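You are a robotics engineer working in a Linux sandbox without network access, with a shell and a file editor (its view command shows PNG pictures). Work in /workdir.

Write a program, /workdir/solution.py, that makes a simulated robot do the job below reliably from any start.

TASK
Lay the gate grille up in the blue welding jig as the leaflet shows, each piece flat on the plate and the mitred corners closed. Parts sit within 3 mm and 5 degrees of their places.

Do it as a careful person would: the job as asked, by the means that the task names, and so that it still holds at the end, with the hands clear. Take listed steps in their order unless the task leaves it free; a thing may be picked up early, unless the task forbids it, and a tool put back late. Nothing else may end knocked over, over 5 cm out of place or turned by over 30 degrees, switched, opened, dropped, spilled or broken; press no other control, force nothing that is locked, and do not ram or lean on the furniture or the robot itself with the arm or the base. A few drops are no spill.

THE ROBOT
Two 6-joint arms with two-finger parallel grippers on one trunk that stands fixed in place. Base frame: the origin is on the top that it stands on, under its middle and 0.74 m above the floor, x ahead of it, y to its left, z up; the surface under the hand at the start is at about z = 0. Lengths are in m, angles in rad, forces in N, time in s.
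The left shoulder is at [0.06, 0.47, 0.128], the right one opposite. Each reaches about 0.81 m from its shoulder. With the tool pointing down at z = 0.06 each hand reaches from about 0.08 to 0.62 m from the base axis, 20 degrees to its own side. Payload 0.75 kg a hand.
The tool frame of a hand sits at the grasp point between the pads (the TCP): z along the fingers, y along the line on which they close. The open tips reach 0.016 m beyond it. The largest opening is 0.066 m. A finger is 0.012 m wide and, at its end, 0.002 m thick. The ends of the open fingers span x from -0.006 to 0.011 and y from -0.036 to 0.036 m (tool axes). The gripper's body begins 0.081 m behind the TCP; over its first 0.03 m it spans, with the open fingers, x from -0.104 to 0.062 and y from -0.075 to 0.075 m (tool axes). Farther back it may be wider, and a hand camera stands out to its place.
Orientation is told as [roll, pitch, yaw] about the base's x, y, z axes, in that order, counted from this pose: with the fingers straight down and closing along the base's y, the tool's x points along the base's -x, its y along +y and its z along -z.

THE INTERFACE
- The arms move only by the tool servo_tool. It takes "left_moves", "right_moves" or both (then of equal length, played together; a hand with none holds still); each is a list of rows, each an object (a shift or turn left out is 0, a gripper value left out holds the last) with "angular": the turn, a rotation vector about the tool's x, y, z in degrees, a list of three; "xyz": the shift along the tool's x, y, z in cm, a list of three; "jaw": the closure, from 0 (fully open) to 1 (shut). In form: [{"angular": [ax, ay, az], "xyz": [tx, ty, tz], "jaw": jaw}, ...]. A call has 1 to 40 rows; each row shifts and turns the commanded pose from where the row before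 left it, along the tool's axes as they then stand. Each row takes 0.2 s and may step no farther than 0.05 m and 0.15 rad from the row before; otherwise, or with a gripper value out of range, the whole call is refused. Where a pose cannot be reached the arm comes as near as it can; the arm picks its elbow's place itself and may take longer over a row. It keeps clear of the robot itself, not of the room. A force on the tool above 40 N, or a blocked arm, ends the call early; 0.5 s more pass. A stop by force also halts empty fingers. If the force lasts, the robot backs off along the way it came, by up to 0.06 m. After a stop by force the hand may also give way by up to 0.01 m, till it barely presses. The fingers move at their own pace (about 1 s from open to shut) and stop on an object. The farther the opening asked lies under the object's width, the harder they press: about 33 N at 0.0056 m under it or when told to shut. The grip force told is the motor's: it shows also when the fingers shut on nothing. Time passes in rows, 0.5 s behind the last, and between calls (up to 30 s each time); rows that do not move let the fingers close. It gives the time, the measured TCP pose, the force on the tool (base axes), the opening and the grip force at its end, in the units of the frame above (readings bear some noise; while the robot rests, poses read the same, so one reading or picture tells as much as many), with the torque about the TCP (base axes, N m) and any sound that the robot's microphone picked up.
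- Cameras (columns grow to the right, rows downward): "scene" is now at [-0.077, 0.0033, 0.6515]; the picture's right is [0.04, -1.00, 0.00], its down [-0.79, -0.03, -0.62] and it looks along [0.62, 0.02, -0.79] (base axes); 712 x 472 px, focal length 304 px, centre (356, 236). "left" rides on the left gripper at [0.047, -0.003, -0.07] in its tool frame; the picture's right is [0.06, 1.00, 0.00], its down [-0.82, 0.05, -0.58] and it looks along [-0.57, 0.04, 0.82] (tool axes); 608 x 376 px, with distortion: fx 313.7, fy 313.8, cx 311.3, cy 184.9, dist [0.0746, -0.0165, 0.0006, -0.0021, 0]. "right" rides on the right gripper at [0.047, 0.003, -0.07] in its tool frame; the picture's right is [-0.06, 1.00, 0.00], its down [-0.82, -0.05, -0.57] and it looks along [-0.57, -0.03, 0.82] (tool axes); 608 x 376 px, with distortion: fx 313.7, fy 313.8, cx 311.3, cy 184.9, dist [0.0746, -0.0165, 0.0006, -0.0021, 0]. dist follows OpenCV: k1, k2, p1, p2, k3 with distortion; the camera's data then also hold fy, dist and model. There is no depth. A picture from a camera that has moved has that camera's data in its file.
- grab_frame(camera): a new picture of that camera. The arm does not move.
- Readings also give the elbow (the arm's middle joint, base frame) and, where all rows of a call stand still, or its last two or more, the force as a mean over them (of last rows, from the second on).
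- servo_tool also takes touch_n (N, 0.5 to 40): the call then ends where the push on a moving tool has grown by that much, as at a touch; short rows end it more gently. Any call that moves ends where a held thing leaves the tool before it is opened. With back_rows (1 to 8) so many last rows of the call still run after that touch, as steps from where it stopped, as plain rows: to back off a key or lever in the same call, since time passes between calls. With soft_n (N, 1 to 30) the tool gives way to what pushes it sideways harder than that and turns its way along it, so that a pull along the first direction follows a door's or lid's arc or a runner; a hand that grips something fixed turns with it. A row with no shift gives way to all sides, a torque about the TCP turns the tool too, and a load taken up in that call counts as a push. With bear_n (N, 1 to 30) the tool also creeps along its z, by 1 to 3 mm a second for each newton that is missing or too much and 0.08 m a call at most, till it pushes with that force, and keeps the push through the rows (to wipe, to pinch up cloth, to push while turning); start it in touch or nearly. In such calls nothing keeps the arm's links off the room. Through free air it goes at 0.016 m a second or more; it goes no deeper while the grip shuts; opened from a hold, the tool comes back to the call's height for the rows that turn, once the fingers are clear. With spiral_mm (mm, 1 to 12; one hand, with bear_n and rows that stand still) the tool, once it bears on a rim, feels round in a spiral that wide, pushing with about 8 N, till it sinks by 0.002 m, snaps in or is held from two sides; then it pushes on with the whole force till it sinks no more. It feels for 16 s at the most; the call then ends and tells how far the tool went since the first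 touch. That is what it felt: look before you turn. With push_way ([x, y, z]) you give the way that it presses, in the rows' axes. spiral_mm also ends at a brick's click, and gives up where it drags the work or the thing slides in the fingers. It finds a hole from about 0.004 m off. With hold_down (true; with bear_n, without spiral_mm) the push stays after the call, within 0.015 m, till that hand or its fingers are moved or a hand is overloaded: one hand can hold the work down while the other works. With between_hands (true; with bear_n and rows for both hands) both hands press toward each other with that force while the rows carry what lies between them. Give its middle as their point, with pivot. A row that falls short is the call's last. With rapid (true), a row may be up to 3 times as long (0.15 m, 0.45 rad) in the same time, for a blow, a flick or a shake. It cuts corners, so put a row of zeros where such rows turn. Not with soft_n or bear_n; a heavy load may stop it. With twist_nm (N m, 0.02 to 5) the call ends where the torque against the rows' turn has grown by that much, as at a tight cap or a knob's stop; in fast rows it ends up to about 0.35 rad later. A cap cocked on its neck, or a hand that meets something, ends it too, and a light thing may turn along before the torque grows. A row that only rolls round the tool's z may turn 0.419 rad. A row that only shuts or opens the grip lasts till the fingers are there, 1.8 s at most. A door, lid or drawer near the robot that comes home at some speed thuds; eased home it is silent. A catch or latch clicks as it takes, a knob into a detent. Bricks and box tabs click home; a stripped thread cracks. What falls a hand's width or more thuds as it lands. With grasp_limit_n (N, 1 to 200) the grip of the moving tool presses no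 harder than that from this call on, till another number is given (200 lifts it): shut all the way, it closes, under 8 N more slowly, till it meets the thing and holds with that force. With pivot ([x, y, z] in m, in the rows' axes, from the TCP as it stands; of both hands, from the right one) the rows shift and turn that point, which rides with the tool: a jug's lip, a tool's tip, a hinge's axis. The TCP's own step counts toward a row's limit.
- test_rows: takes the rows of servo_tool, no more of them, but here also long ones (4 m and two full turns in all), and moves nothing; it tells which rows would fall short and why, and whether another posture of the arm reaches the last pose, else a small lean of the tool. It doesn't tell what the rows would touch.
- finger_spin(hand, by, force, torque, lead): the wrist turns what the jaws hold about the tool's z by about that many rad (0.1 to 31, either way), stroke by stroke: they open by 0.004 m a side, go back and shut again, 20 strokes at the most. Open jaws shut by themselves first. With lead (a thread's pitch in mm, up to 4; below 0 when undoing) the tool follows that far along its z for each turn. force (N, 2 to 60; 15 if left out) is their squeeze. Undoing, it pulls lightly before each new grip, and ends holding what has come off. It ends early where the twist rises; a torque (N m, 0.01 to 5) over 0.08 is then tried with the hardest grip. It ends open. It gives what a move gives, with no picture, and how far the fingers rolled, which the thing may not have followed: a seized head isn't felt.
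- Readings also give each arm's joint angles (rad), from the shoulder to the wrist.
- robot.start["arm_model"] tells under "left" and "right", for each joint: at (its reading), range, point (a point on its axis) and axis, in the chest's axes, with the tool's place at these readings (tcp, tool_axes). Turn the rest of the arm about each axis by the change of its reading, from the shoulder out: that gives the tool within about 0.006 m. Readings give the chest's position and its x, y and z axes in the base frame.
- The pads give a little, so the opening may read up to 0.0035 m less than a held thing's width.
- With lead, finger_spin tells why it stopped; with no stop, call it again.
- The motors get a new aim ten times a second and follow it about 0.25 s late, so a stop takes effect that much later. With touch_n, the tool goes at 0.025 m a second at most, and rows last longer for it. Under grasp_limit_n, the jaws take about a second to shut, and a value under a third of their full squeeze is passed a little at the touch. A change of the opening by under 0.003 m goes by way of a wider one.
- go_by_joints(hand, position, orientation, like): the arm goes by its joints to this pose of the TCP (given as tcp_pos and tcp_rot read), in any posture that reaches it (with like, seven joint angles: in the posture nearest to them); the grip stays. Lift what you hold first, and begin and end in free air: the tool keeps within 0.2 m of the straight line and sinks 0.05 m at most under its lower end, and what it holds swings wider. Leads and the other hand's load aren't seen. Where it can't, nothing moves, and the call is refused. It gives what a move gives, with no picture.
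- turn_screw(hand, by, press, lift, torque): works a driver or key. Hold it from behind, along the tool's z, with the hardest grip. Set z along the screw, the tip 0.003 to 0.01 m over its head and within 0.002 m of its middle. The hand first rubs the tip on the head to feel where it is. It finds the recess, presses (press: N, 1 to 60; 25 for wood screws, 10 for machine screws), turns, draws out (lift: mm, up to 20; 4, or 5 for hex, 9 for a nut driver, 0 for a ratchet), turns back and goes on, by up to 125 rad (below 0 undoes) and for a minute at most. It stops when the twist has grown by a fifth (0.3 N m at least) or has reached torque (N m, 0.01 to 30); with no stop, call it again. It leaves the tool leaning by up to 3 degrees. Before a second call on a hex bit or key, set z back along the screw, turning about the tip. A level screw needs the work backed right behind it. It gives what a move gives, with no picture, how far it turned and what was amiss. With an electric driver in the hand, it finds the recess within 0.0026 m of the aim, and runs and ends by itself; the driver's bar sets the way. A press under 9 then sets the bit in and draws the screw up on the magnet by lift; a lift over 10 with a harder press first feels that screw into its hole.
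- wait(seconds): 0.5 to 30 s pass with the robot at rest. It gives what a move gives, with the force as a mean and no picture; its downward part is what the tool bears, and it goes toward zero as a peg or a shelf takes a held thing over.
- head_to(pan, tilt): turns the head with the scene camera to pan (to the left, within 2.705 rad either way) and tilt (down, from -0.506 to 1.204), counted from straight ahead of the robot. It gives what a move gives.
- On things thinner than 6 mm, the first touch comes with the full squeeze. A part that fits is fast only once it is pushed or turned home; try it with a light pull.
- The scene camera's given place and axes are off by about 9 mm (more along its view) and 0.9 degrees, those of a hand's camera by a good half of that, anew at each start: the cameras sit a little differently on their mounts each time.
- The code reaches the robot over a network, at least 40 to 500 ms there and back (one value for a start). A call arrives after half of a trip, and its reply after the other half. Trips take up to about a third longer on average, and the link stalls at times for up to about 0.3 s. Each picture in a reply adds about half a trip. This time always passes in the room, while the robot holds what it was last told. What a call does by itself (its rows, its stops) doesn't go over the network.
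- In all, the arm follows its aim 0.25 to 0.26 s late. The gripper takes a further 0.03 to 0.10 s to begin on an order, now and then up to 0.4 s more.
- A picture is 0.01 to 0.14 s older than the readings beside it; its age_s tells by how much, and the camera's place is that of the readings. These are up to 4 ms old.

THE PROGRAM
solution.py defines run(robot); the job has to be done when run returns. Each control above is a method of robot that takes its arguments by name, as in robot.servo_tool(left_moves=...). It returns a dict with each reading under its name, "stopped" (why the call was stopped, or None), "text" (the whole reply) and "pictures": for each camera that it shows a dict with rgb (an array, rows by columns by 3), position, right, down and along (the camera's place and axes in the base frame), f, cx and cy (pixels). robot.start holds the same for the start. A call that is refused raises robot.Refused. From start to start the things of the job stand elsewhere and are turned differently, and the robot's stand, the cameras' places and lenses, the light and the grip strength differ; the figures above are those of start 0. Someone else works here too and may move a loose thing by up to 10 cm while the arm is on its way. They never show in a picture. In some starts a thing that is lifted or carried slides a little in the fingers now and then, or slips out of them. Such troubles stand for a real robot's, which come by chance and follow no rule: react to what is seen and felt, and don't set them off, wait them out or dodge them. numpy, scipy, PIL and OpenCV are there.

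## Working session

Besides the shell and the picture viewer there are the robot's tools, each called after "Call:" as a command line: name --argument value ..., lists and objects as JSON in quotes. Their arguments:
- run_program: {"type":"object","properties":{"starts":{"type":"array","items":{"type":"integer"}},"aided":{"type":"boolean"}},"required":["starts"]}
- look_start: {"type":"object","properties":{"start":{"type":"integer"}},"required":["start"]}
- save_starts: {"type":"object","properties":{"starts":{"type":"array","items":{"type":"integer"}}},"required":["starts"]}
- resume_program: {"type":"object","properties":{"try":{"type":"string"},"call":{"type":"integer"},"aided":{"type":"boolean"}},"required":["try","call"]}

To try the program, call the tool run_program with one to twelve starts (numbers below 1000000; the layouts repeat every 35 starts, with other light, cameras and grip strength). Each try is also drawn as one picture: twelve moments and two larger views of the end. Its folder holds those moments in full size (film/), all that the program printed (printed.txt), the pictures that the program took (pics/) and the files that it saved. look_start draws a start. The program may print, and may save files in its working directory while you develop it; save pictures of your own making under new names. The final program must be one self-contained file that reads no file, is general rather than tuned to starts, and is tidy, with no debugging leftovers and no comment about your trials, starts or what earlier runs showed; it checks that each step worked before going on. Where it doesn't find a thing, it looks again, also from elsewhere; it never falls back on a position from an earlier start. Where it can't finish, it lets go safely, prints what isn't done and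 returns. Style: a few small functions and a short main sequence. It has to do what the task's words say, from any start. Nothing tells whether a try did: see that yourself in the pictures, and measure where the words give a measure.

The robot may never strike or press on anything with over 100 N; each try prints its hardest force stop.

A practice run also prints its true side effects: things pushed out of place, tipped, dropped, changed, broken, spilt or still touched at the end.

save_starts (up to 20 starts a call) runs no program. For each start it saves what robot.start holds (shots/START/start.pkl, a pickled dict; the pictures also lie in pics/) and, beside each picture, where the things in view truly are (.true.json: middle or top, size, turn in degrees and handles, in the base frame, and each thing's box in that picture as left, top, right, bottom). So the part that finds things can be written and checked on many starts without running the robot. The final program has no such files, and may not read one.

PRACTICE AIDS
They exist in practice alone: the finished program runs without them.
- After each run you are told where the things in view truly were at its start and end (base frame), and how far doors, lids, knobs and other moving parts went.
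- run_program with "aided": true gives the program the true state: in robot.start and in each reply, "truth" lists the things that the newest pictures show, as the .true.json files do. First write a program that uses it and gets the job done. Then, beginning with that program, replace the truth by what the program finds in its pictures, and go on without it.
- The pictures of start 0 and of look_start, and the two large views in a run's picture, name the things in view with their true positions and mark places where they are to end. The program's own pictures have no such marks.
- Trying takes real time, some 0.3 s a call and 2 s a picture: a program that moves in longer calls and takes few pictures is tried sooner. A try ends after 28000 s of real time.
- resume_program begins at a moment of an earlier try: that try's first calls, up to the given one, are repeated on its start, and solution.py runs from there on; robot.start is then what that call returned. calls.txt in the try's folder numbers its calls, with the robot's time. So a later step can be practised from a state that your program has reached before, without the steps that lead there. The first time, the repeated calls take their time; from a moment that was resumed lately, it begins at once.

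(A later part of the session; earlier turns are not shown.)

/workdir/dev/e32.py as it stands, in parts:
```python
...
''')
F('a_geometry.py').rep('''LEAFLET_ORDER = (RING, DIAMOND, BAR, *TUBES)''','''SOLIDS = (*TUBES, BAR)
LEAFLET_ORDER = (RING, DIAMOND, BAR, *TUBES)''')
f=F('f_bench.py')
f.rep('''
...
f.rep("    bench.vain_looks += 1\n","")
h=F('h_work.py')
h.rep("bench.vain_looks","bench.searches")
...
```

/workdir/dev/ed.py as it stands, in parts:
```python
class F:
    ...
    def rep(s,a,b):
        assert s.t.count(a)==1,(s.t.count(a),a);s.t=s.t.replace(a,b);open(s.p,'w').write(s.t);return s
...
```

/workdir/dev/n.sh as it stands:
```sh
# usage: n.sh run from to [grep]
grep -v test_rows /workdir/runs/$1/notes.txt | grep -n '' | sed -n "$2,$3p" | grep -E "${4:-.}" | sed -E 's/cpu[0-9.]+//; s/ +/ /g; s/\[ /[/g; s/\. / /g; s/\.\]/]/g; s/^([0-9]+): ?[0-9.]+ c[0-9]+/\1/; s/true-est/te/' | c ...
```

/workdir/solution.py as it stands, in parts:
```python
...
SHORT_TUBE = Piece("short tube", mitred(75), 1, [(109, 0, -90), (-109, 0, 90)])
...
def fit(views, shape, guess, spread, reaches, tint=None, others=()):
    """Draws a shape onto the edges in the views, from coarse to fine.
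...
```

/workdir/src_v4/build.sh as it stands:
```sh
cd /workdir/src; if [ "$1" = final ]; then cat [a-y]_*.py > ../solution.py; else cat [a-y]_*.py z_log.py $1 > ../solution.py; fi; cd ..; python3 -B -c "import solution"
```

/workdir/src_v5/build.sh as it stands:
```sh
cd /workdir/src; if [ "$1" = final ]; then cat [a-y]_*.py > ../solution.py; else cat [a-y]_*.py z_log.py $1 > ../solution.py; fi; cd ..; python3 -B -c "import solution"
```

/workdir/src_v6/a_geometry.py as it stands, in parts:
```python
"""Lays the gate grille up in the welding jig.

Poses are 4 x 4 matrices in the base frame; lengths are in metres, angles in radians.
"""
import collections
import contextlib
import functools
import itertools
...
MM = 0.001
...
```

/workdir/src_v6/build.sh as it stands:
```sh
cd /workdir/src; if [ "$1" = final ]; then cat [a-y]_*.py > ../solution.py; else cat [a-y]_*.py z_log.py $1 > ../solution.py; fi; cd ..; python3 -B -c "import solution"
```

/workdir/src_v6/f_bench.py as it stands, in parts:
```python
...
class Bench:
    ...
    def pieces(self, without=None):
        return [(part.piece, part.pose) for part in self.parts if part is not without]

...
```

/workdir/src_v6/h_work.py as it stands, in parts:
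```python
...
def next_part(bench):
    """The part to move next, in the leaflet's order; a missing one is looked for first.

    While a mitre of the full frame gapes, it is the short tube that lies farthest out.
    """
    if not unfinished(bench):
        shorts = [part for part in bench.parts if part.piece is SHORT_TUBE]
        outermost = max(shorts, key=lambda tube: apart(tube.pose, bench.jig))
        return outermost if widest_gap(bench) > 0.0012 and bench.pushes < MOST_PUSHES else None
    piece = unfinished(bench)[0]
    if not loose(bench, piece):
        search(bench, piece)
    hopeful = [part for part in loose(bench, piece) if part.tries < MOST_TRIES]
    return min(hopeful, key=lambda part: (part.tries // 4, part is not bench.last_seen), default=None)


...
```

Call:
run_program --starts '[324,350,356,357,360,361,362,363,366,368,370,378]' --aided true

```text
start 324: the program ran to its end; ended at 1197 s after 649 calls; force stops 0; side effects: none; picture: runs/022_start324/film.png
truly, at the start (base frame, m): blue welding jig middle [0.273, 0.001, 0.012], turned -5.0 degrees; grille ring middle [0.174, -0.222, 0.01], turned -165.0 degrees; grille ring middle [0.283, -0.47, 0.01], turned 44.0 degrees; grille ring middle [0.259, -0.252, 0.025], turned -110.0 degrees; grille ring middle [0.338, -0.371, 0.025], turned -112.0 degrees; grille diamond middle [0.202, -0.341, 0.01], turned 11.0 degrees; grille diamond middle [0.414, -0.438, 0.018], turned -127.0 degrees; grille bar middle [0.51, -0.399, 0.008], turned 6.0 degrees; grille bar middle [0.423, -0.322, 0.023], turned -93.0 degrees; long mitred tube middle [0.162, 0.274, 0.01], turned -67.0 degrees; long mitred tube middle [0.308, 0.305, 0.025], turned -90.0 degrees; short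 mitred tube middle [0.362, 0.305, 0.025], turned -90.0 degrees; short mitred tube middle [0.459, 0.306, 0.01], turned -86.0 degrees; leaflet middle [0.55, 0.01, 0.133], turned -90.0 degrees; ring board middle [0.335, -0.285, 0.008], turned -90.0 degrees; tube board middle [0.335, 0.305, 0.008], turned -90.0 degrees
truly, at the end (base frame, m): blue welding jig middle [0.273, 0.001, 0.012], turned -5.0 degrees; grille ring middle [0.204, 0.035, 0.022], turned -154.0 degrees; grille ring middle [0.341, -0.032, 0.022], turned 100.0 degrees; grille ring middle [0.2, -0.021, 0.022], turned -87.0 degrees; grille ring middle [0.347, 0.022, 0.022], turned -177.0 degrees; grille diamond middle [0.276, 0.028, 0.022], turned 40.0 degrees; grille diamond middle [0.271, -0.026, 0.022], turned -50.0 degrees; grille bar middle [0.238, 0.004, 0.02], turned 85.0 degrees; grille bar middle [0.309, -0.002, 0.02], turned -95.0 degrees; long mitred tube middle [0.266, -0.065, 0.022], turned -5.0 degrees; long mitred tube middle [0.279, 0.066, 0.022], turned 175.0 degrees; short mitred tube middle [0.165, 0.011, 0.022], turned -95.0 degrees; short mitred tube middle [0.381, -0.01, 0.022], turned 84.0 degrees

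start 350: the program ran to its end; ended at 1574 s after 771 calls; force stops 0; side effects: none; picture: runs/022_start350/film.png
truly, at the start (base frame, m): blue welding jig middle [0.335, 0.01, 0.012], turned -90.0 degrees; grille ring middle [0.198, -0.385, 0.01], turned 157.0 degrees; grille ring middle [0.265, -0.24, 0.025], turned -74.0 degrees; grille ring middle [0.378, -0.183, 0.025], turned -70.0 degrees; grille ring middle [0.492, -0.382, 0.01], turned -131.0 degrees; grille diamond middle [0.28, -0.461, 0.01], turned -8.0 degrees; grille diamond middle [0.355, -0.407, 0.025], turned 136.0 degrees; grille bar middle [0.163, -0.253, 0.008], turned 104.0 degrees; grille bar middle [0.401, -0.305, 0.023], turned 75.0 degrees; long mitred tube middle [0.163, 0.216, 0.01], turned 101.0 degrees; long mitred tube middle [0.302, 0.365, 0.025], turned 96.0 degrees; short mitred tube middle [0.495, 0.341, 0.01], turned 142.0 degrees; short mitred tube middle [0.37, 0.333, 0.025], turned -88.0 degrees; ring board middle [0.335, -0.285, 0.008], turned -90.0 degrees; leaflet middle [0.55, 0.01, 0.133], turned -90.0 degrees; tube board middle [0.327, 0.305, 0.008], turned -89.0 degrees
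truly, at the end (base frame, m): blue welding jig middle [0.335, 0.01, 0.012], turned -90.0 degrees; grille ring middle [0.308, -0.061, 0.022], turned -174.0 degrees; grille ring middle [0.362, 0.082, 0.022], turned -119.0 degrees; grille ring middle [0.307, 0.081, 0.022], turned -49.0 degrees; grille ring middle [0.362, -0.061, 0.022], turned -100.0 degrees; grille diamond middle [0.362, 0.01, 0.022], turned -45.0 degrees; grille diamond middle [0.308, 0.009, 0.022], turned 135.0 degrees; grille bar middle [0.335, 0.046, 0.02], turned 180.0 degrees; grille bar middle [0.335, -0.026, 0.02], turned 0.0 degrees; long mitred tube middle [0.269, 0.011, 0.022], turned -90.0 degrees; long mitred tube middle [0.401, 0.01, 0.022], turned 90.0 degrees; short mitred tube middle [0.336, 0.118, 0.022], turned -180.0 degrees; short mitred tube middle [0.335, -0.098, 0.022], turned 0.0 degrees

start 356: the program ran to its end; ended at 1762 s after 1029 calls; force stops 0; side effects: none; picture: runs/022_start356/film.png
truly, at the start (base frame, m): blue welding jig middle [0.335, 0.16, 0.012], turned -90.0 degrees; grille ring middle [0.173, 0.038, 0.01], turned -39.0 degrees; grille ring middle [0.471, -0.258, 0.01], turned 82.0 degrees; grille ring middle [0.36, -0.281, 0.019], turned -122.0 degrees; grille ring middle [0.396, -0.177, 0.025], turned -34.0 degrees; grille diamond middle [0.204, -0.093, 0.01], turned 173.0 degrees; grille diamond middle [0.472, -0.13, 0.01], turned -88.0 degrees; grille bar middle [0.42, -0.065, 0.023], turned -90.0 degrees; grille bar middle [0.209, -0.225, 0.008], turned -95.0 degrees; long mitred tube middle [0.254, 0.455, 0.025], turned -90.0 degrees; long mitred tube middle [0.299, 0.436, 0.025], turned 95.0 degrees; short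 mitred tube middle [0.438, 0.458, 0.025], turned 162.0 degrees; short mitred tube middle [0.178, 0.339, 0.01], turned -66.0 degrees; ring board middle [0.335, -0.135, 0.008], turned -90.0 degrees; leaflet middle [0.55, 0.16, 0.133], turned -90.0 degrees; tube board middle [0.335, 0.455, 0.008], turned -90.0 degrees
truly, at the end (base frame, m): blue welding jig middle [0.335, 0.16, 0.012], turned -90.0 degrees; grille ring middle [0.363, 0.089, 0.022], turned -10.0 degrees; grille ring middle [0.307, 0.089, 0.022], turned 112.0 degrees; grille ring middle [0.307, 0.231, 0.022], turned -14.0 degrees; grille ring middle [0.362, 0.231, 0.022], turned 41.0 degrees; grille diamond middle [0.362, 0.16, 0.022], turned 135.0 degrees; grille diamond middle [0.308, 0.159, 0.022], turned -135.0 degrees; grille bar middle [0.334, 0.195, 0.02], turned -180.0 degrees; grille bar middle [0.336, 0.124, 0.02], turned 0.0 degrees; long mitred tube middle [0.269, 0.16, 0.022], turned -90.0 degrees; long mitred tube middle [0.401, 0.16, 0.022], turned 90.0 degrees; short mitred tube middle [0.335, 0.052, 0.022], turned 0.0 degrees; short mitred tube middle [0.335, 0.268, 0.022], turned 180.0 degrees; tube board middle [0.335, 0.455, 0.008], turned -90.0 degrees
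Trying again: the diamond slipped out.
Trying again: the bar is not where it was.

start 357: the program ran to its end; ended at 1396 s after 866 calls; force stops 0; side effects: none; picture: runs/022_start357/film.png
truly, at the start (base frame, m): blue welding jig middle [0.335, 0.11, 0.012], turned -90.0 degrees; grille ring middle [0.264, -0.129, 0.025], turned -134.0 degrees; grille ring middle [0.181, 0.035, 0.01], turned -10.0 degrees; grille ring middle [0.361, -0.337, 0.018], turned -3.0 degrees; grille ring middle [0.178, -0.314, 0.01], turned 159.0 degrees; grille diamond middle [0.273, -0.304, 0.025], turned 11.0 degrees; grille diamond middle [0.333, -0.22, 0.025], turned -119.0 degrees; grille bar middle [0.506, -0.19, 0.008], turned 35.0 degrees; grille bar middle [0.489, -0.29, 0.016], turned -31.0 degrees; long mitred tube middle [0.207, 0.413, 0.021], turned 115.0 degrees; long mitred tube middle [0.308, 0.405, 0.025], turned -90.0 degrees; short mitred tube middle [0.506, 0.403, 0.01], turned 129.0 degrees; short mitred tube middle [0.416, 0.405, 0.025], turned -90.0 degrees; ring board middle [0.335, -0.185, 0.008], turned -90.0 degrees; tube board middle [0.335, 0.405, 0.008], turned -90.0 degrees; leaflet middle [0.55, 0.11, 0.133], turned -90.0 degrees
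truly, at the end (base frame, m): blue welding jig middle [0.335, 0.11, 0.012], turned -90.0 degrees; grille ring middle [0.362, 0.181, 0.022], turned -88.0 degrees; grille ring middle [0.308, 0.181, 0.022], turned 19.0 degrees; grille ring middle [0.362, 0.039, 0.022], turned 27.0 degrees; grille ring middle [0.308, 0.039, 0.022], turned -111.0 degrees; grille diamond middle [0.362, 0.109, 0.022], turned -135.0 degrees; grille diamond middle [0.308, 0.109, 0.022], turned -135.0 degrees; grille bar middle [0.335, 0.145, 0.02], turned 180.0 degrees; grille bar middle [0.335, 0.074, 0.02], turned 0.0 degrees; long mitred tube middle [0.401, 0.11, 0.022], turned 90.0 degrees; long mitred tube middle [0.269, 0.111, 0.022], turned -90.0 degrees; short mitred tube middle [0.335, 0.001, 0.022], turned 0.0 degrees; short mitred tube middle [0.335, 0.219, 0.022], turned -180.0 degrees; tube board middle [0.335, 0.405, 0.008], turned -90.0 degrees

start 360: the program ran to its end; ended at 1585 s after 719 calls; force stops 0; side effects: none; picture: runs/022_start360/film.png
truly, at the start (base frame, m): blue welding jig middle [0.335, -0.04, 0.012], turned -90.0 degrees; grille ring middle [0.243, -0.495, 0.01], turned -47.0 degrees; grille ring middle [0.168, -0.122, 0.01], turned -104.0 degrees; grille ring middle [0.346, -0.317, 0.025], turned 170.0 degrees; grille ring middle [0.172, -0.038, 0.01], turned -138.0 degrees; grille diamond middle [0.214, -0.411, 0.02], turned -135.0 degrees; grille diamond middle [0.224, -0.217, 0.02], turned -8.0 degrees; grille bar middle [0.42, -0.265, 0.023], turned -90.0 degrees; grille bar middle [0.457, -0.397, 0.008], turned -86.0 degrees; long mitred tube middle [0.194, 0.278, 0.02], turned -61.0 degrees; long mitred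 tube middle [0.308, 0.255, 0.025], turned -90.0 degrees; short mitred tube middle [0.362, 0.255, 0.025], turned -90.0 degrees; short mitred tube middle [0.48, 0.26, 0.02], turned -1.0 degrees; tube board middle [0.335, 0.255, 0.008], turned -90.0 degrees; leaflet middle [0.55, -0.04, 0.133], turned -90.0 degrees; ring board middle [0.335, -0.335, 0.008], turned -90.0 degrees
truly, at the end (base frame, m): blue welding jig middle [0.335, -0.04, 0.012], turned -90.0 degrees; grille ring middle [0.308, -0.111, 0.022], turned 30.0 degrees; grille ring middle [0.363, -0.111, 0.022], turned -136.0 degrees; grille ring middle [0.362, 0.031, 0.022], turned 171.0 degrees; grille ring middle [0.308, 0.031, 0.022], turned -122.0 degrees; grille diamond middle [0.308, -0.04, 0.022], turned -135.0 degrees; grille diamond middle [0.362, -0.04, 0.022], turned -45.0 degrees; grille bar middle [0.334, -0.005, 0.02], turned 180.0 degrees; grille bar middle [0.334, -0.076, 0.02], turned 179.0 degrees; long mitred tube middle [0.27, -0.04, 0.022], turned -90.0 degrees; long mitred tube middle [0.401, -0.04, 0.022], turned 90.0 degrees; short mitred tube middle [0.336, 0.069, 0.022], turned -180.0 degrees; short mitred tube middle [0.335, -0.148, 0.022], turned 0.0 degrees
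Trying again: right arm: stopped in row 8 (right hand): the held thing left the tool.

start 361: the program ran to its end; ended at 1511 s after 824 calls; force stops 0; side effects: none; picture: runs/022_start361/film.png
truly, at the start (base frame, m): blue welding jig middle [0.335, -0.09, 0.012], turned -90.0 degrees; grille ring middle [0.3, -0.557, 0.01], turned 132.0 degrees; grille ring middle [0.191, -0.527, 0.01], turned 176.0 degrees; grille ring middle [0.279, -0.389, 0.025], turned -103.0 degrees; grille ring middle [0.361, -0.375, 0.025], turned 8.0 degrees; grille diamond middle [0.165, -0.276, 0.01], turned -93.0 degrees; grille diamond middle [0.277, -0.275, 0.025], turned 23.0 degrees; grille bar middle [0.184, -0.14, 0.008], turned -115.0 degrees; grille bar middle [0.303, -0.47, 0.023], turned -22.0 degrees; long mitred tube middle [0.16, 0.203, 0.01], turned 61.0 degrees; long mitred tube middle [0.308, 0.205, 0.025], turned -90.0 degrees; short mitred tube middle [0.508, 0.239, 0.01], turned 133.0 degrees; short mitred tube middle [0.373, 0.289, 0.025], turned -116.0 degrees; tube board middle [0.335, 0.205, 0.008], turned -90.0 degrees; leaflet middle [0.551, -0.084, 0.133], turned -90.0 degrees; ring board middle [0.335, -0.385, 0.008], turned -90.0 degrees
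truly, at the end (base frame, m): blue welding jig middle [0.335, -0.09, 0.012], turned -90.0 degrees; grille ring middle [0.363, -0.161, 0.022], turned -160.0 degrees; grille ring middle [0.363, -0.019, 0.022], turned -4.0 degrees; grille ring middle [0.308, -0.019, 0.022], turned -59.0 degrees; grille ring middle [0.308, -0.161, 0.022], turned 37.0 degrees; grille diamond middle [0.308, -0.09, 0.022], turned -135.0 degrees; grille diamond middle [0.362, -0.091, 0.022], turned 45.0 degrees; grille bar middle [0.335, -0.126, 0.02], turned 180.0 degrees; grille bar middle [0.335, -0.055, 0.02], turned 0.0 degrees; long mitred tube middle [0.401, -0.091, 0.022], turned 90.0 degrees; long mitred tube middle [0.269, -0.089, 0.022], turned -90.0 degrees; short mitred tube middle [0.335, -0.198, 0.022], turned 0.0 degrees; short mitred tube middle [0.336, 0.018, 0.022], turned -180.0 degrees; ring board middle [0.336, -0.385, 0.008], turned -90.0 degrees

start 362: the program ran to its end; ended at 1262 s after 857 calls; force stops 0; side effects: none; picture: runs/022_start362/film.png
truly, at the start (base frame, m): blue welding jig middle [0.335, 0.01, 0.012], turned -90.0 degrees; grille ring middle [0.196, -0.182, 0.01], turned 169.0 degrees; grille ring middle [0.478, -0.433, 0.01], turned 86.0 degrees; grille ring middle [0.359, -0.172, 0.025], turned 13.0 degrees; grille ring middle [0.287, -0.209, 0.025], turned -90.0 degrees; grille diamond middle [0.327, -0.444, 0.01], turned 85.0 degrees; grille diamond middle [0.408, -0.342, 0.025], turned 23.0 degrees; grille bar middle [0.318, -0.281, 0.023], turned 25.0 degrees; grille bar middle [0.228, -0.459, 0.016], turned 84.0 degrees; long mitred tube middle [0.254, 0.305, 0.025], turned -90.0 degrees; long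 mitred tube middle [0.308, 0.305, 0.025], turned -90.0 degrees; short mitred tube middle [0.16, 0.27, 0.01], turned 54.0 degrees; short mitred tube middle [0.39, 0.387, 0.025], turned -62.0 degrees; leaflet middle [0.55, 0.01, 0.133], turned -90.0 degrees; ring board middle [0.335, -0.285, 0.008], turned -90.0 degrees; tube board middle [0.335, 0.305, 0.008], turned -90.0 degrees
truly, at the end (base frame, m): blue welding jig middle [0.335, 0.01, 0.012], turned -90.0 degrees; grille ring middle [0.308, -0.061, 0.022], turned -178.0 degrees; grille ring middle [0.363, -0.061, 0.022], turned 150.0 degrees; grille ring middle [0.307, 0.081, 0.022], turned 24.0 degrees; grille ring middle [0.362, 0.081, 0.022], turned 60.0 degrees; grille diamond middle [0.308, 0.009, 0.022], turned 45.0 degrees; grille diamond middle [0.362, 0.01, 0.022], turned 45.0 degrees; grille bar middle [0.335, -0.025, 0.02], turned 0.0 degrees; grille bar middle [0.335, 0.045, 0.02], turned -180.0 degrees; long mitred tube middle [0.401, 0.01, 0.022], turned 90.0 degrees; long mitred tube middle [0.269, 0.011, 0.022], turned -90.0 degrees; short mitred tube middle [0.335, -0.098, 0.022], turned 0.0 degrees; short mitred tube middle [0.336, 0.119, 0.022], turned -180.0 degrees

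start 363: the program ran to its end; ended at 1657 s after 971 calls; force stops 0; side effects: none; picture: runs/022_start363/film.png
truly, at the start (base frame, m): blue welding jig middle [0.335, 0.06, 0.012], turned -90.0 degrees; grille ring middle [0.265, -0.223, 0.025], turned -142.0 degrees; grille ring middle [0.189, 0.015, 0.01], turned 138.0 degrees; grille ring middle [0.357, -0.413, 0.01], turned 102.0 degrees; grille ring middle [0.466, -0.219, 0.018], turned 51.0 degrees; grille diamond middle [0.469, -0.337, 0.01], turned -4.0 degrees; grille diamond middle [0.264, -0.34, 0.025], turned -34.0 degrees; grille bar middle [0.187, -0.11, 0.008], turned 84.0 degrees; grille bar middle [0.172, -0.283, 0.008], turned -71.0 degrees; long mitred tube middle [0.254, 0.355, 0.025], turned -90.0 degrees; long mitred tube middle [0.16, 0.186, 0.01], turned 97.0 degrees; short mitred tube middle [0.212, 0.364, 0.01], turned -88.0 degrees; short mitred tube middle [0.51, 0.371, 0.01], turned 88.0 degrees; ring board middle [0.335, -0.235, 0.008], turned -90.0 degrees; leaflet middle [0.55, 0.06, 0.133], turned -90.0 degrees; tube board middle [0.335, 0.355, 0.008], turned -90.0 degrees
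truly, at the end (base frame, m): blue welding jig middle [0.335, 0.06, 0.012], turned -90.0 degrees; grille ring middle [0.363, 0.131, 0.022], turned -80.0 degrees; grille ring middle [0.307, -0.011, 0.022], turned 114.0 degrees; grille ring middle [0.363, -0.011, 0.022], turned 136.0 degrees; grille ring middle [0.307, 0.132, 0.022], turned 67.0 degrees; grille diamond middle [0.362, 0.059, 0.022], turned 45.0 degrees; grille diamond middle [0.308, 0.059, 0.022], turned -45.0 degrees; grille bar middle [0.334, 0.096, 0.02], turned -179.0 degrees; grille bar middle [0.335, 0.024, 0.02], turned 0.0 degrees; long mitred tube middle [0.269, 0.061, 0.022], turned -90.0 degrees; long mitred tube middle [0.401, 0.06, 0.022], turned 90.0 degrees; short mitred tube middle [0.335, -0.049, 0.022], turned 0.0 degrees; short mitred tube middle [0.334, 0.169, 0.022], turned 180.0 degrees
Trying again: right arm: stopped in row 32 (right hand): the held thing left the tool.
Trying again: right arm: stopped in row 8 (right hand): the held thing left the tool.
Trying again: the long tube is not where it was.

start 366: the program ran to its end; ended at 1999 s after 898 calls; force stops 0; side effects: none; picture: runs/022_start366/film.png
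truly, at the start (base frame, m): blue welding jig middle [0.335, -0.04, 0.012], turned -90.0 degrees; grille ring middle [0.194, -0.326, 0.01], turned -89.0 degrees; grille ring middle [0.339, -0.35, 0.025], turned -148.0 degrees; grille ring middle [0.293, -0.244, 0.025], turned -77.0 degrees; grille ring middle [0.501, -0.341, 0.01], turned -82.0 degrees; grille diamond middle [0.374, -0.501, 0.01], turned -132.0 degrees; grille diamond middle [0.502, -0.449, 0.01], turned 139.0 degrees; grille bar middle [0.42, -0.265, 0.023], turned -90.0 degrees; grille bar middle [0.294, -0.427, 0.023], turned -21.0 degrees; long mitred tube middle [0.166, 0.16, 0.02], turned -179.0 degrees; long mitred tube middle [0.308, 0.255, 0.025], turned -90.0 degrees; short mitred tube middle [0.197, 0.261, 0.021], turned 166.0 degrees; short mitred tube middle [0.361, 0.234, 0.025], turned -83.0 degrees; ring board middle [0.335, -0.335, 0.008], turned -90.0 degrees; leaflet middle [0.55, -0.04, 0.133], turned -90.0 degrees; tube board middle [0.335, 0.255, 0.008], turned -90.0 degrees
truly, at the end (base frame, m): blue welding jig middle [0.335, -0.04, 0.012], turned -90.0 degrees; grille ring middle [0.307, 0.031, 0.022], turned -137.0 degrees; grille ring middle [0.363, 0.031, 0.022], turned -132.0 degrees; grille ring middle [0.308, -0.111, 0.022], turned -61.0 degrees; grille ring middle [0.363, -0.111, 0.022], turned -33.0 degrees; grille diamond middle [0.308, -0.04, 0.022], turned -45.0 degrees; grille diamond middle [0.362, -0.041, 0.022], turned 135.0 degrees; grille bar middle [0.335, -0.076, 0.02], turned 180.0 degrees; grille bar middle [0.335, -0.004, 0.02], turned -1.0 degrees; long mitred tube middle [0.269, -0.039, 0.022], turned -90.0 degrees; long mitred tube middle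 [0.401, -0.039, 0.022], turned 90.0 degrees; short mitred tube middle [0.336, -0.148, 0.022], turned -1.0 degrees; short mitred tube middle [0.336, 0.069, 0.022], turned -179.0 degrees

start 368: the program ran to its end; ended at 1422 s after 836 calls; force stops 0; side effects: none; picture: runs/022_start368/film.png
truly, at the start (base frame, m): blue welding jig middle [0.335, 0.01, 0.012], turned -90.0 degrees; grille ring middle [0.269, -0.296, 0.025], turned 34.0 degrees; grille ring middle [0.482, -0.423, 0.01], turned -175.0 degrees; grille ring middle [0.188, -0.099, 0.01], turned 179.0 degrees; grille ring middle [0.358, -0.343, 0.025], turned 72.0 degrees; grille diamond middle [0.272, -0.174, 0.025], turned -31.0 degrees; grille diamond middle [0.164, -0.294, 0.01], turned 171.0 degrees; grille bar middle [0.272, -0.446, 0.008], turned -7.0 degrees; grille bar middle [0.517, -0.317, 0.008], turned -118.0 degrees; long mitred tube middle [0.168, 0.202, 0.01], turned 75.0 degrees; long mitred tube middle [0.332, 0.291, 0.025], turned -85.0 degrees; short mitred tube middle [0.382, 0.3, 0.025], turned -91.0 degrees; short mitred tube middle [0.492, 0.34, 0.01], turned 55.0 degrees; tube board middle [0.335, 0.305, 0.008], turned -90.0 degrees; leaflet middle [0.55, 0.01, 0.133], turned -90.0 degrees; ring board middle [0.335, -0.285, 0.008], turned -90.0 degrees
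truly, at the end (base frame, m): blue welding jig middle [0.335, 0.01, 0.012], turned -90.0 degrees; grille ring middle [0.362, 0.081, 0.022], turned -158.0 degrees; grille ring middle [0.363, -0.061, 0.022], turned -124.0 degrees; grille ring middle [0.307, -0.061, 0.022], turned 136.0 degrees; grille ring middle [0.308, 0.081, 0.022], turned 105.0 degrees; grille diamond middle [0.362, 0.01, 0.022], turned 45.0 degrees; grille diamond middle [0.308, 0.009, 0.022], turned 135.0 degrees; grille bar middle [0.335, 0.046, 0.02], turned -180.0 degrees; grille bar middle [0.335, -0.026, 0.02], turned 0.0 degrees; long mitred tube middle [0.401, 0.011, 0.022], turned 90.0 degrees; long mitred tube middle [0.27, 0.009, 0.022], turned -90.0 degrees; short mitred tube middle [0.336, -0.098, 0.022], turned 0.0 degrees; short mitred tube middle [0.335, 0.118, 0.022], turned -180.0 degrees
Trying again: right arm: stopped in row 6 (right hand): the held thing left the tool.

start 370: the program ran to its end; ended at 1405 s after 705 calls; force stops 0; side effects: none; picture: runs/022_start370/film.png
truly, at the start (base frame, m): blue welding jig middle [0.335, -0.04, 0.012], turned -90.0 degrees; grille ring middle [0.385, -0.505, 0.01], turned -103.0 degrees; grille ring middle [0.189, -0.383, 0.01], turned 68.0 degrees; grille ring middle [0.268, -0.477, 0.02], turned -132.0 degrees; grille ring middle [0.389, -0.332, 0.025], turned -3.0 degrees; grille diamond middle [0.386, -0.432, 0.025], turned 37.0 degrees; grille diamond middle [0.494, -0.439, 0.01], turned -177.0 degrees; grille bar middle [0.185, -0.208, 0.008], turned -116.0 degrees; grille bar middle [0.486, -0.344, 0.008], turned 62.0 degrees; long mitred tube middle [0.18, 0.277, 0.01], turned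 102.0 degrees; long mitred tube middle [0.308, 0.255, 0.025], turned -90.0 degrees; short mitred tube middle [0.362, 0.255, 0.025], turned -90.0 degrees; short mitred tube middle [0.476, 0.318, 0.019], turned 50.0 degrees; ring board middle [0.335, -0.335, 0.008], turned -90.0 degrees; leaflet middle [0.55, -0.04, 0.133], turned -90.0 degrees; tube board middle [0.335, 0.255, 0.008], turned -90.0 degrees
truly, at the end (base frame, m): blue welding jig middle [0.335, -0.04, 0.012], turned -90.0 degrees; grille ring middle [0.363, -0.111, 0.022], turned -24.0 degrees; grille ring middle [0.307, -0.111, 0.022], turned 102.0 degrees; grille ring middle [0.307, 0.031, 0.022], turned -24.0 degrees; grille ring middle [0.362, 0.032, 0.022], turned 9.0 degrees; grille diamond middle [0.362, -0.041, 0.022], turned 45.0 degrees; grille diamond middle [0.308, -0.041, 0.022], turned -135.0 degrees; grille bar middle [0.335, -0.004, 0.02], turned -180.0 degrees; grille bar middle [0.335, -0.076, 0.02], turned -180.0 degrees; long mitred tube middle [0.4, -0.04, 0.022], turned 90.0 degrees; long mitred tube middle [0.269, -0.04, 0.022], turned -90.0 degrees; short mitred tube middle [0.335, 0.07, 0.022], turned -180.0 degrees; short mitred tube middle [0.336, -0.148, 0.022], turned 0.0 degrees

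start 378: the program ran to its end; ended at 1753 s after 986 calls; force stops 0; side effects: none; picture: runs/022_start378/film.png
truly, at the start (base frame, m): blue welding jig middle [0.294, 0.108, 0.012], turned 87.0 degrees; grille ring middle [0.258, -0.145, 0.025], turned -178.0 degrees; grille ring middle [0.48, -0.183, 0.01], turned -89.0 degrees; grille ring middle [0.183, -0.322, 0.01], turned 6.0 degrees; grille ring middle [0.178, -0.175, 0.01], turned 105.0 degrees; grille diamond middle [0.312, -0.33, 0.018], turned 89.0 degrees; grille diamond middle [0.341, -0.187, 0.025], turned -156.0 degrees; grille bar middle [0.42, -0.115, 0.023], turned -90.0 degrees; grille bar middle [0.209, -0.251, 0.019], turned 23.0 degrees; long mitred tube middle [0.254, 0.405, 0.025], turned -90.0 degrees; long mitred tube middle [0.308, 0.405, 0.025], turned -90.0 degrees; short mitred tube middle [0.181, 0.413, 0.01], turned -100.0 degrees; short mitred tube middle [0.477, 0.362, 0.02], turned 0.0 degrees; ring board middle [0.335, -0.185, 0.008], turned -90.0 degrees; leaflet middle [0.55, 0.11, 0.133], turned -90.0 degrees; tube board middle [0.335, 0.405, 0.008], turned -90.0 degrees
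truly, at the end (base frame, m): blue welding jig middle [0.294, 0.108, 0.012], turned 87.0 degrees; grille ring middle [0.325, 0.178, 0.022], turned -125.0 degrees; grille ring middle [0.27, 0.181, 0.022], turned 28.0 degrees; grille ring middle [0.263, 0.039, 0.022], turned 24.0 degrees; grille ring middle [0.317, 0.035, 0.022], turned -6.0 degrees; grille diamond middle [0.321, 0.107, 0.022], turned -138.0 degrees; grille diamond middle [0.267, 0.109, 0.022], turned 42.0 degrees; grille bar middle [0.292, 0.072, 0.02], turned 177.0 degrees; grille bar middle [0.295, 0.143, 0.02], turned 177.0 degrees; long mitred tube middle [0.359, 0.104, 0.022], turned 87.0 degrees; long mitred tube middle [0.229, 0.112, 0.022], turned -93.0 degrees; short mitred tube middle [0.3, 0.217, 0.022], turned 177.0 degrees; short mitred tube middle [0.289, -0.002, 0.022], turned -3.0 degrees; tube board middle [0.335, 0.405, 0.008], turned -90.0 degrees
Trying again: right arm: stopped in row 6 (right hand): the held thing left the tool.
Trying again: there is no way to carry the bar.
```

```bash
cd /workdir; for r in 360 363 368 378 356; do echo == $r; sh dev/n.sh 022_start$r 1 3000 | grep -v -E 'sight|glance|settle|press' | grep -B4 -A2 -E 'TROUBLE.*(left the|slipped|carry)' | cut -c1-150 | head -24; done
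```

```text
== 360
27 p41 look [-0.1 1.2 -0 ] 0.66 te [-2.1 -4.1 2.1] tilt 0
31 p41 hold gap 52.5 [0.1 0 1.8]
32 p42 check 0.59 [-0.2 0 -0.1 -0 -0.5 -0 ] te [-1.6 -4.2 1.9] tilt 0
33 p42 !! servo_tool stopped in row 8 (right hand): the held thing left the tool; the commanded pose is now the measured one []
34 p42 TROUBLE right arm: stopped in row 8 (right hand): the held thing left the tool
35 p42 TROUBLE the ring slipped out
36 p44 review ring place None 0.70 jig [-438.6 76.3 18.1] y-89.8 t22.8 te [-3.7 0.4 1.9] tilt 23
37 p44 PLAN ring right [243.5 -481.9 18.1] y-28.0 t22.8 -> [293.6 -114.9 22 ] y44.8 t0.0 grasp [0 0 -3 0 -0 0] lean 0.0 
== 363
26 p39 look [-0.6 0.4 -0 ] 0.66 te [2.1 -1.9 -1.1] tilt 18
30 p39 hold gap 52.8 [-0.4 0 0.6]
31 p40 check 0.56 [0.7 -0 -0.7 -0 0 -0 ] te [1.1 -1.3 -1.1] tilt 18
32 p40 !! servo_tool stopped in row 32 (right hand): the held thing left the tool; the commanded pose is now the measured one []
33 p40 TROUBLE right arm: stopped in row 32 (right hand): the held thing left the tool
34 p40 TROUBLE the ring slipped out
39 p47 inspect True ring 0.76 [308.8 -82.1 23.9] y-0.0 t3.6
40 p47 review ring LOST 0.22 0.28 jig [-73.1 -25.9 20 ] y-30.2 t0.0 te [-97.6 6.8 4 ] tilt 5
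--
43 p50 look [0.2 0.1 -0.1] 0.64 te [-1.4 0.8 0.2] tilt 0
47 p50 hold gap 52.8 [0.4 0 0.1]
48 p51 check 0.58 [0 0 0.1 0 0.9 -0 ] te [-1.4 0.3 -0 ] tilt 0
49 p51 !! servo_tool stopped in row 8 (right hand): the held thing left the tool; the commanded pose is now the measured one []
50 p51 TROUBLE right arm: stopped in row 8 (right hand): the held thing left the tool
51 p51 TROUBLE the ring slipped out
56 p58 inspect True ring 0.75 [282.9 -167.7 24.5] y0.0 t1.3
57 p58 review ring LOST 0.21 0.21 jig [-122.2 30.4 20 ] y-33.9 t0.0 te [-25.1 -19.7 4 ] tilt 5
== 368
78 p63 PLAN ring right [273.2 -288.5 24.7] y60.0 t0.0 -> [358 90.7 22 ] y31.2 t0.0 grasp [0 0 -3 0 -23 0] lean 0.0 
79 p64 look [-0.2 0 0.1] 0.57 te [-0.4 0.6 0.2] tilt 0
83 p64 hold gap 52.7 [-0.1 0 -1.9]
84 p64 !! servo_tool stopped in row 6 (right hand): the held thing left the tool; the commanded pose is now the measured one []
85 p64 TROUBLE right arm: stopped in row 6 (right hand): the held thing left the tool
86 p64 TROUBLE the ring slipped out
87 p66 review ring place None 0.59 jig [-313.5 60.8 24.5] y-91.2 t0.0 te [-0.2 -0.5 0.5] tilt 0
88 p66 PLAN ring right [277.8 -296.1 24.5] y45.0 t0.0 -> [358 90.7 22 ] y-148.8 t0.0 grasp [0 0 -3 0 23 0] lean 0.0 
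== 378
146 p91 PLAN bar right [436.9 -98.7 21.8] y-89.3 t0.0 -> [305.2 84.9 20 ] y178.0 t0.0 grasp [0 0 3 0 11 0] lean 0.0 
147 p92 look [0.6 0.5 -0.1] 0.73 te [0.8 -1.1 1.2] tilt 0
151 p92 hold gap 15.4 [-0.1 0 1.6]
152 p92 !! servo_tool stopped in row 6 (right hand): the held thing left the tool; the commanded pose is now the measured one []
153 p92 TROUBLE right arm: stopped in row 6 (right hand): the held thing left the tool
154 p92 TROUBLE the bar slipped out
155 p94 review bar place None 0.76 jig [-217.4 -138.9 22 ] y176.8 t0.0 te [0.7 -0.2 1 ] tilt 0
156 p94 PLAN bar right [437.7 -101.5 22 ] y84.8 t0.0 -> [305.2 84.9 20 ] y-2.0 t0.0 grasp [0 0 3 0 -11 0] lean 0.0 
157 p95 look [-0 -0.5 -0 ] 0.79 te [-0.7 0.7 1 ] tilt 0
161 p95 hold gap 15.4 [0.4 0 0.9]
162 p96 check 0.55 [1.7 0.1 -2.1 -0 -1.4 0.1] te [-2 -0 3.7] tilt 0
163 p96 TROUBLE there is no way to carry the bar
164 p97 check 0.61 [1.5 0 -2 -0 -1.4 -0 ] te [-1.9 -0.1 3.4] tilt 0
165 p98 check 0.67 [1.3 -0 -1.9 0 -1.2 -0.2] te [-2.9 0.3 4.9] tilt 0
== 356
123 p84 PLAN diamond right [464.4 -121.7 11.4] y2.0 t0.0 -> [295.9 166.6 22 ] y45.6 t0.0 grasp [0 0 -3 0 -34 0] lean 0.0 
124 p85 look [-1.8 0.1 0.1] 0.66 te [0.9 0.1 -1.4] tilt 0
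128 p85 hold gap 37.2 [-0.3 0 1.1]
129 p86 check 0.63 [1.2 -0 -0.1 0 0.8 0 ] te [-0.3 0.2 -1.4] tilt 0
130 p87 TROUBLE the diamond slipped out
131 p87 TROUBLE the diamond slipped out
132 p87 !! servo_tool stopped in row 1 (right hand): the held thing left the tool; the commanded pose is now the measured one []
133 p87 TROUBLE right arm: stopped in row 1 (right hand): the held thing left the tool
137 p89 review diamond place None 0.62 jig [-23.3 7.8 25.9] y-50.3 t6.6 te [0 0.3 -0.9] tilt 10
138 p89 PLAN diamond left [315.8 143.5 25.9] y40.3 t6.6 -> [295.9 166.6 22 ] y-44.4 t0.0 grasp [0 0 -3 0 -0 0] lean 0.0 
```

```bash
cd /workdir/dev; cat > e34.py <<'E'
from ed import F
h=F('h_work.py')
h.rep("        shorts = [part for part in bench.parts if part.piece is SHORT_TUBE]\n","        shorts = [part for part in bench.parts if part.piece is SHORT_TUBE and part.place is not None]\n")
E
python3 e34.py; cd ..; sh src/build.sh final; python3 -c "import solution"; wc -l solution.py; awk 'length>120{print FILENAME":"NR": "length; print}' solution.py; python3 -m pyflakes solution.py 2>&1 | head; grep -nE 'truth|pickle|open\(|print\(|start [0-9]|debug|trial' solution.py; python3 - <<'E'
import ast,re
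t=open('/workdir/solution.py').read();tree=ast.parse(t)
names=set()
for n in ast.walk(tree):
    if isinstance(n,(ast.FunctionDef,ast.ClassDef)): names.add(n.name)
    if isinstance(n,ast.Name) and isinstance(n.ctx,ast.Store): names.add(n.id)
    if isinstance(n,ast.alias): names.add(n.asname or n.name)
    if isinstance(n,ast.Attribute) and isinstance(n.ctx,ast.Store): names.add(n.attr)
print([n for n in names if len(re.findall(r'\b%s\b'%n,t))<2])
print(sorted([(n.end_lineno-n.lineno+1,n.name) for n in ast.walk(tree) if isinstance(n,ast.FunctionDef)])[-6:])
for f in ast.walk(tree):
    if isinstance(f,ast.FunctionDef):
        st={n.id for n in ast.walk(f) if isinstance(n,ast.Name) and isinstance(n.ctx,ast.Store)}|{a.arg for a in f.args.args}
        ld={n.id for n in ast.walk(f) if isinstance(n,ast.Name) and isinstance(n.ctx,ast.Load)}
        if st-ld-{'_'}: print(f.name,st-ld)
E
```

```text
1573 solution.py
solution.py:1094: 122
            pose, found = fit(showing, part.piece, part.pose, [MM] * 3 + [0.01] * 3, (4, 3, 2), others=bench.pieces(part))
python3.13: No module named pyflakes
1555:            print(f"Trying again: {trouble}.")
1567:        print(f"Giving up: {trouble}.")
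1571:        print(f"Not done: a {piece.name} is not in its place.")
1573:        print("Not done: a mitred corner is still open.")
[]
[(21, 'review'), (22, 'enter'), (28, 'fit'), (31, 'edges'), (33, 'bring'), (41, 'cheapest')]
```

```bash
cd /workdir/dev; cat > e35.py <<'E'
from ed import F
f=F('f_bench.py')
f.rep('''            pose, found = fit(showing, part.piece, part.pose, [MM] * 3 + [0.01] * 3, (4, 3, 2), others=bench.pieces(part))
''','''            pose, found = fit(showing, part.piece, part.pose, [MM] * 3 + [0.01] * 3, (4, 3, 2),
                              others=bench.pieces(part))
''')
F('a_geometry.py').rep('''"""Lays the gate grille up in the welding jig.

''','''"""Lays the gate grille up in the welding jig.

The jig, the boards and the pieces are found by fitting their shapes to the edges in the pictures,
and each arm learns its errors by looking at the jig. The pieces then go in one by one, in the
leaflet's order, and each is looked at again before the next one is fetched.

''')
E
python3 e35.py; cd ..; sh src/build.sh final; python3 -c "import solution"; rm -rf src_v7; cp -r src src_v7; md5sum solution.py
```

```text
28936f84a9c8834f5534e231b6ae55c9  solution.py
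```

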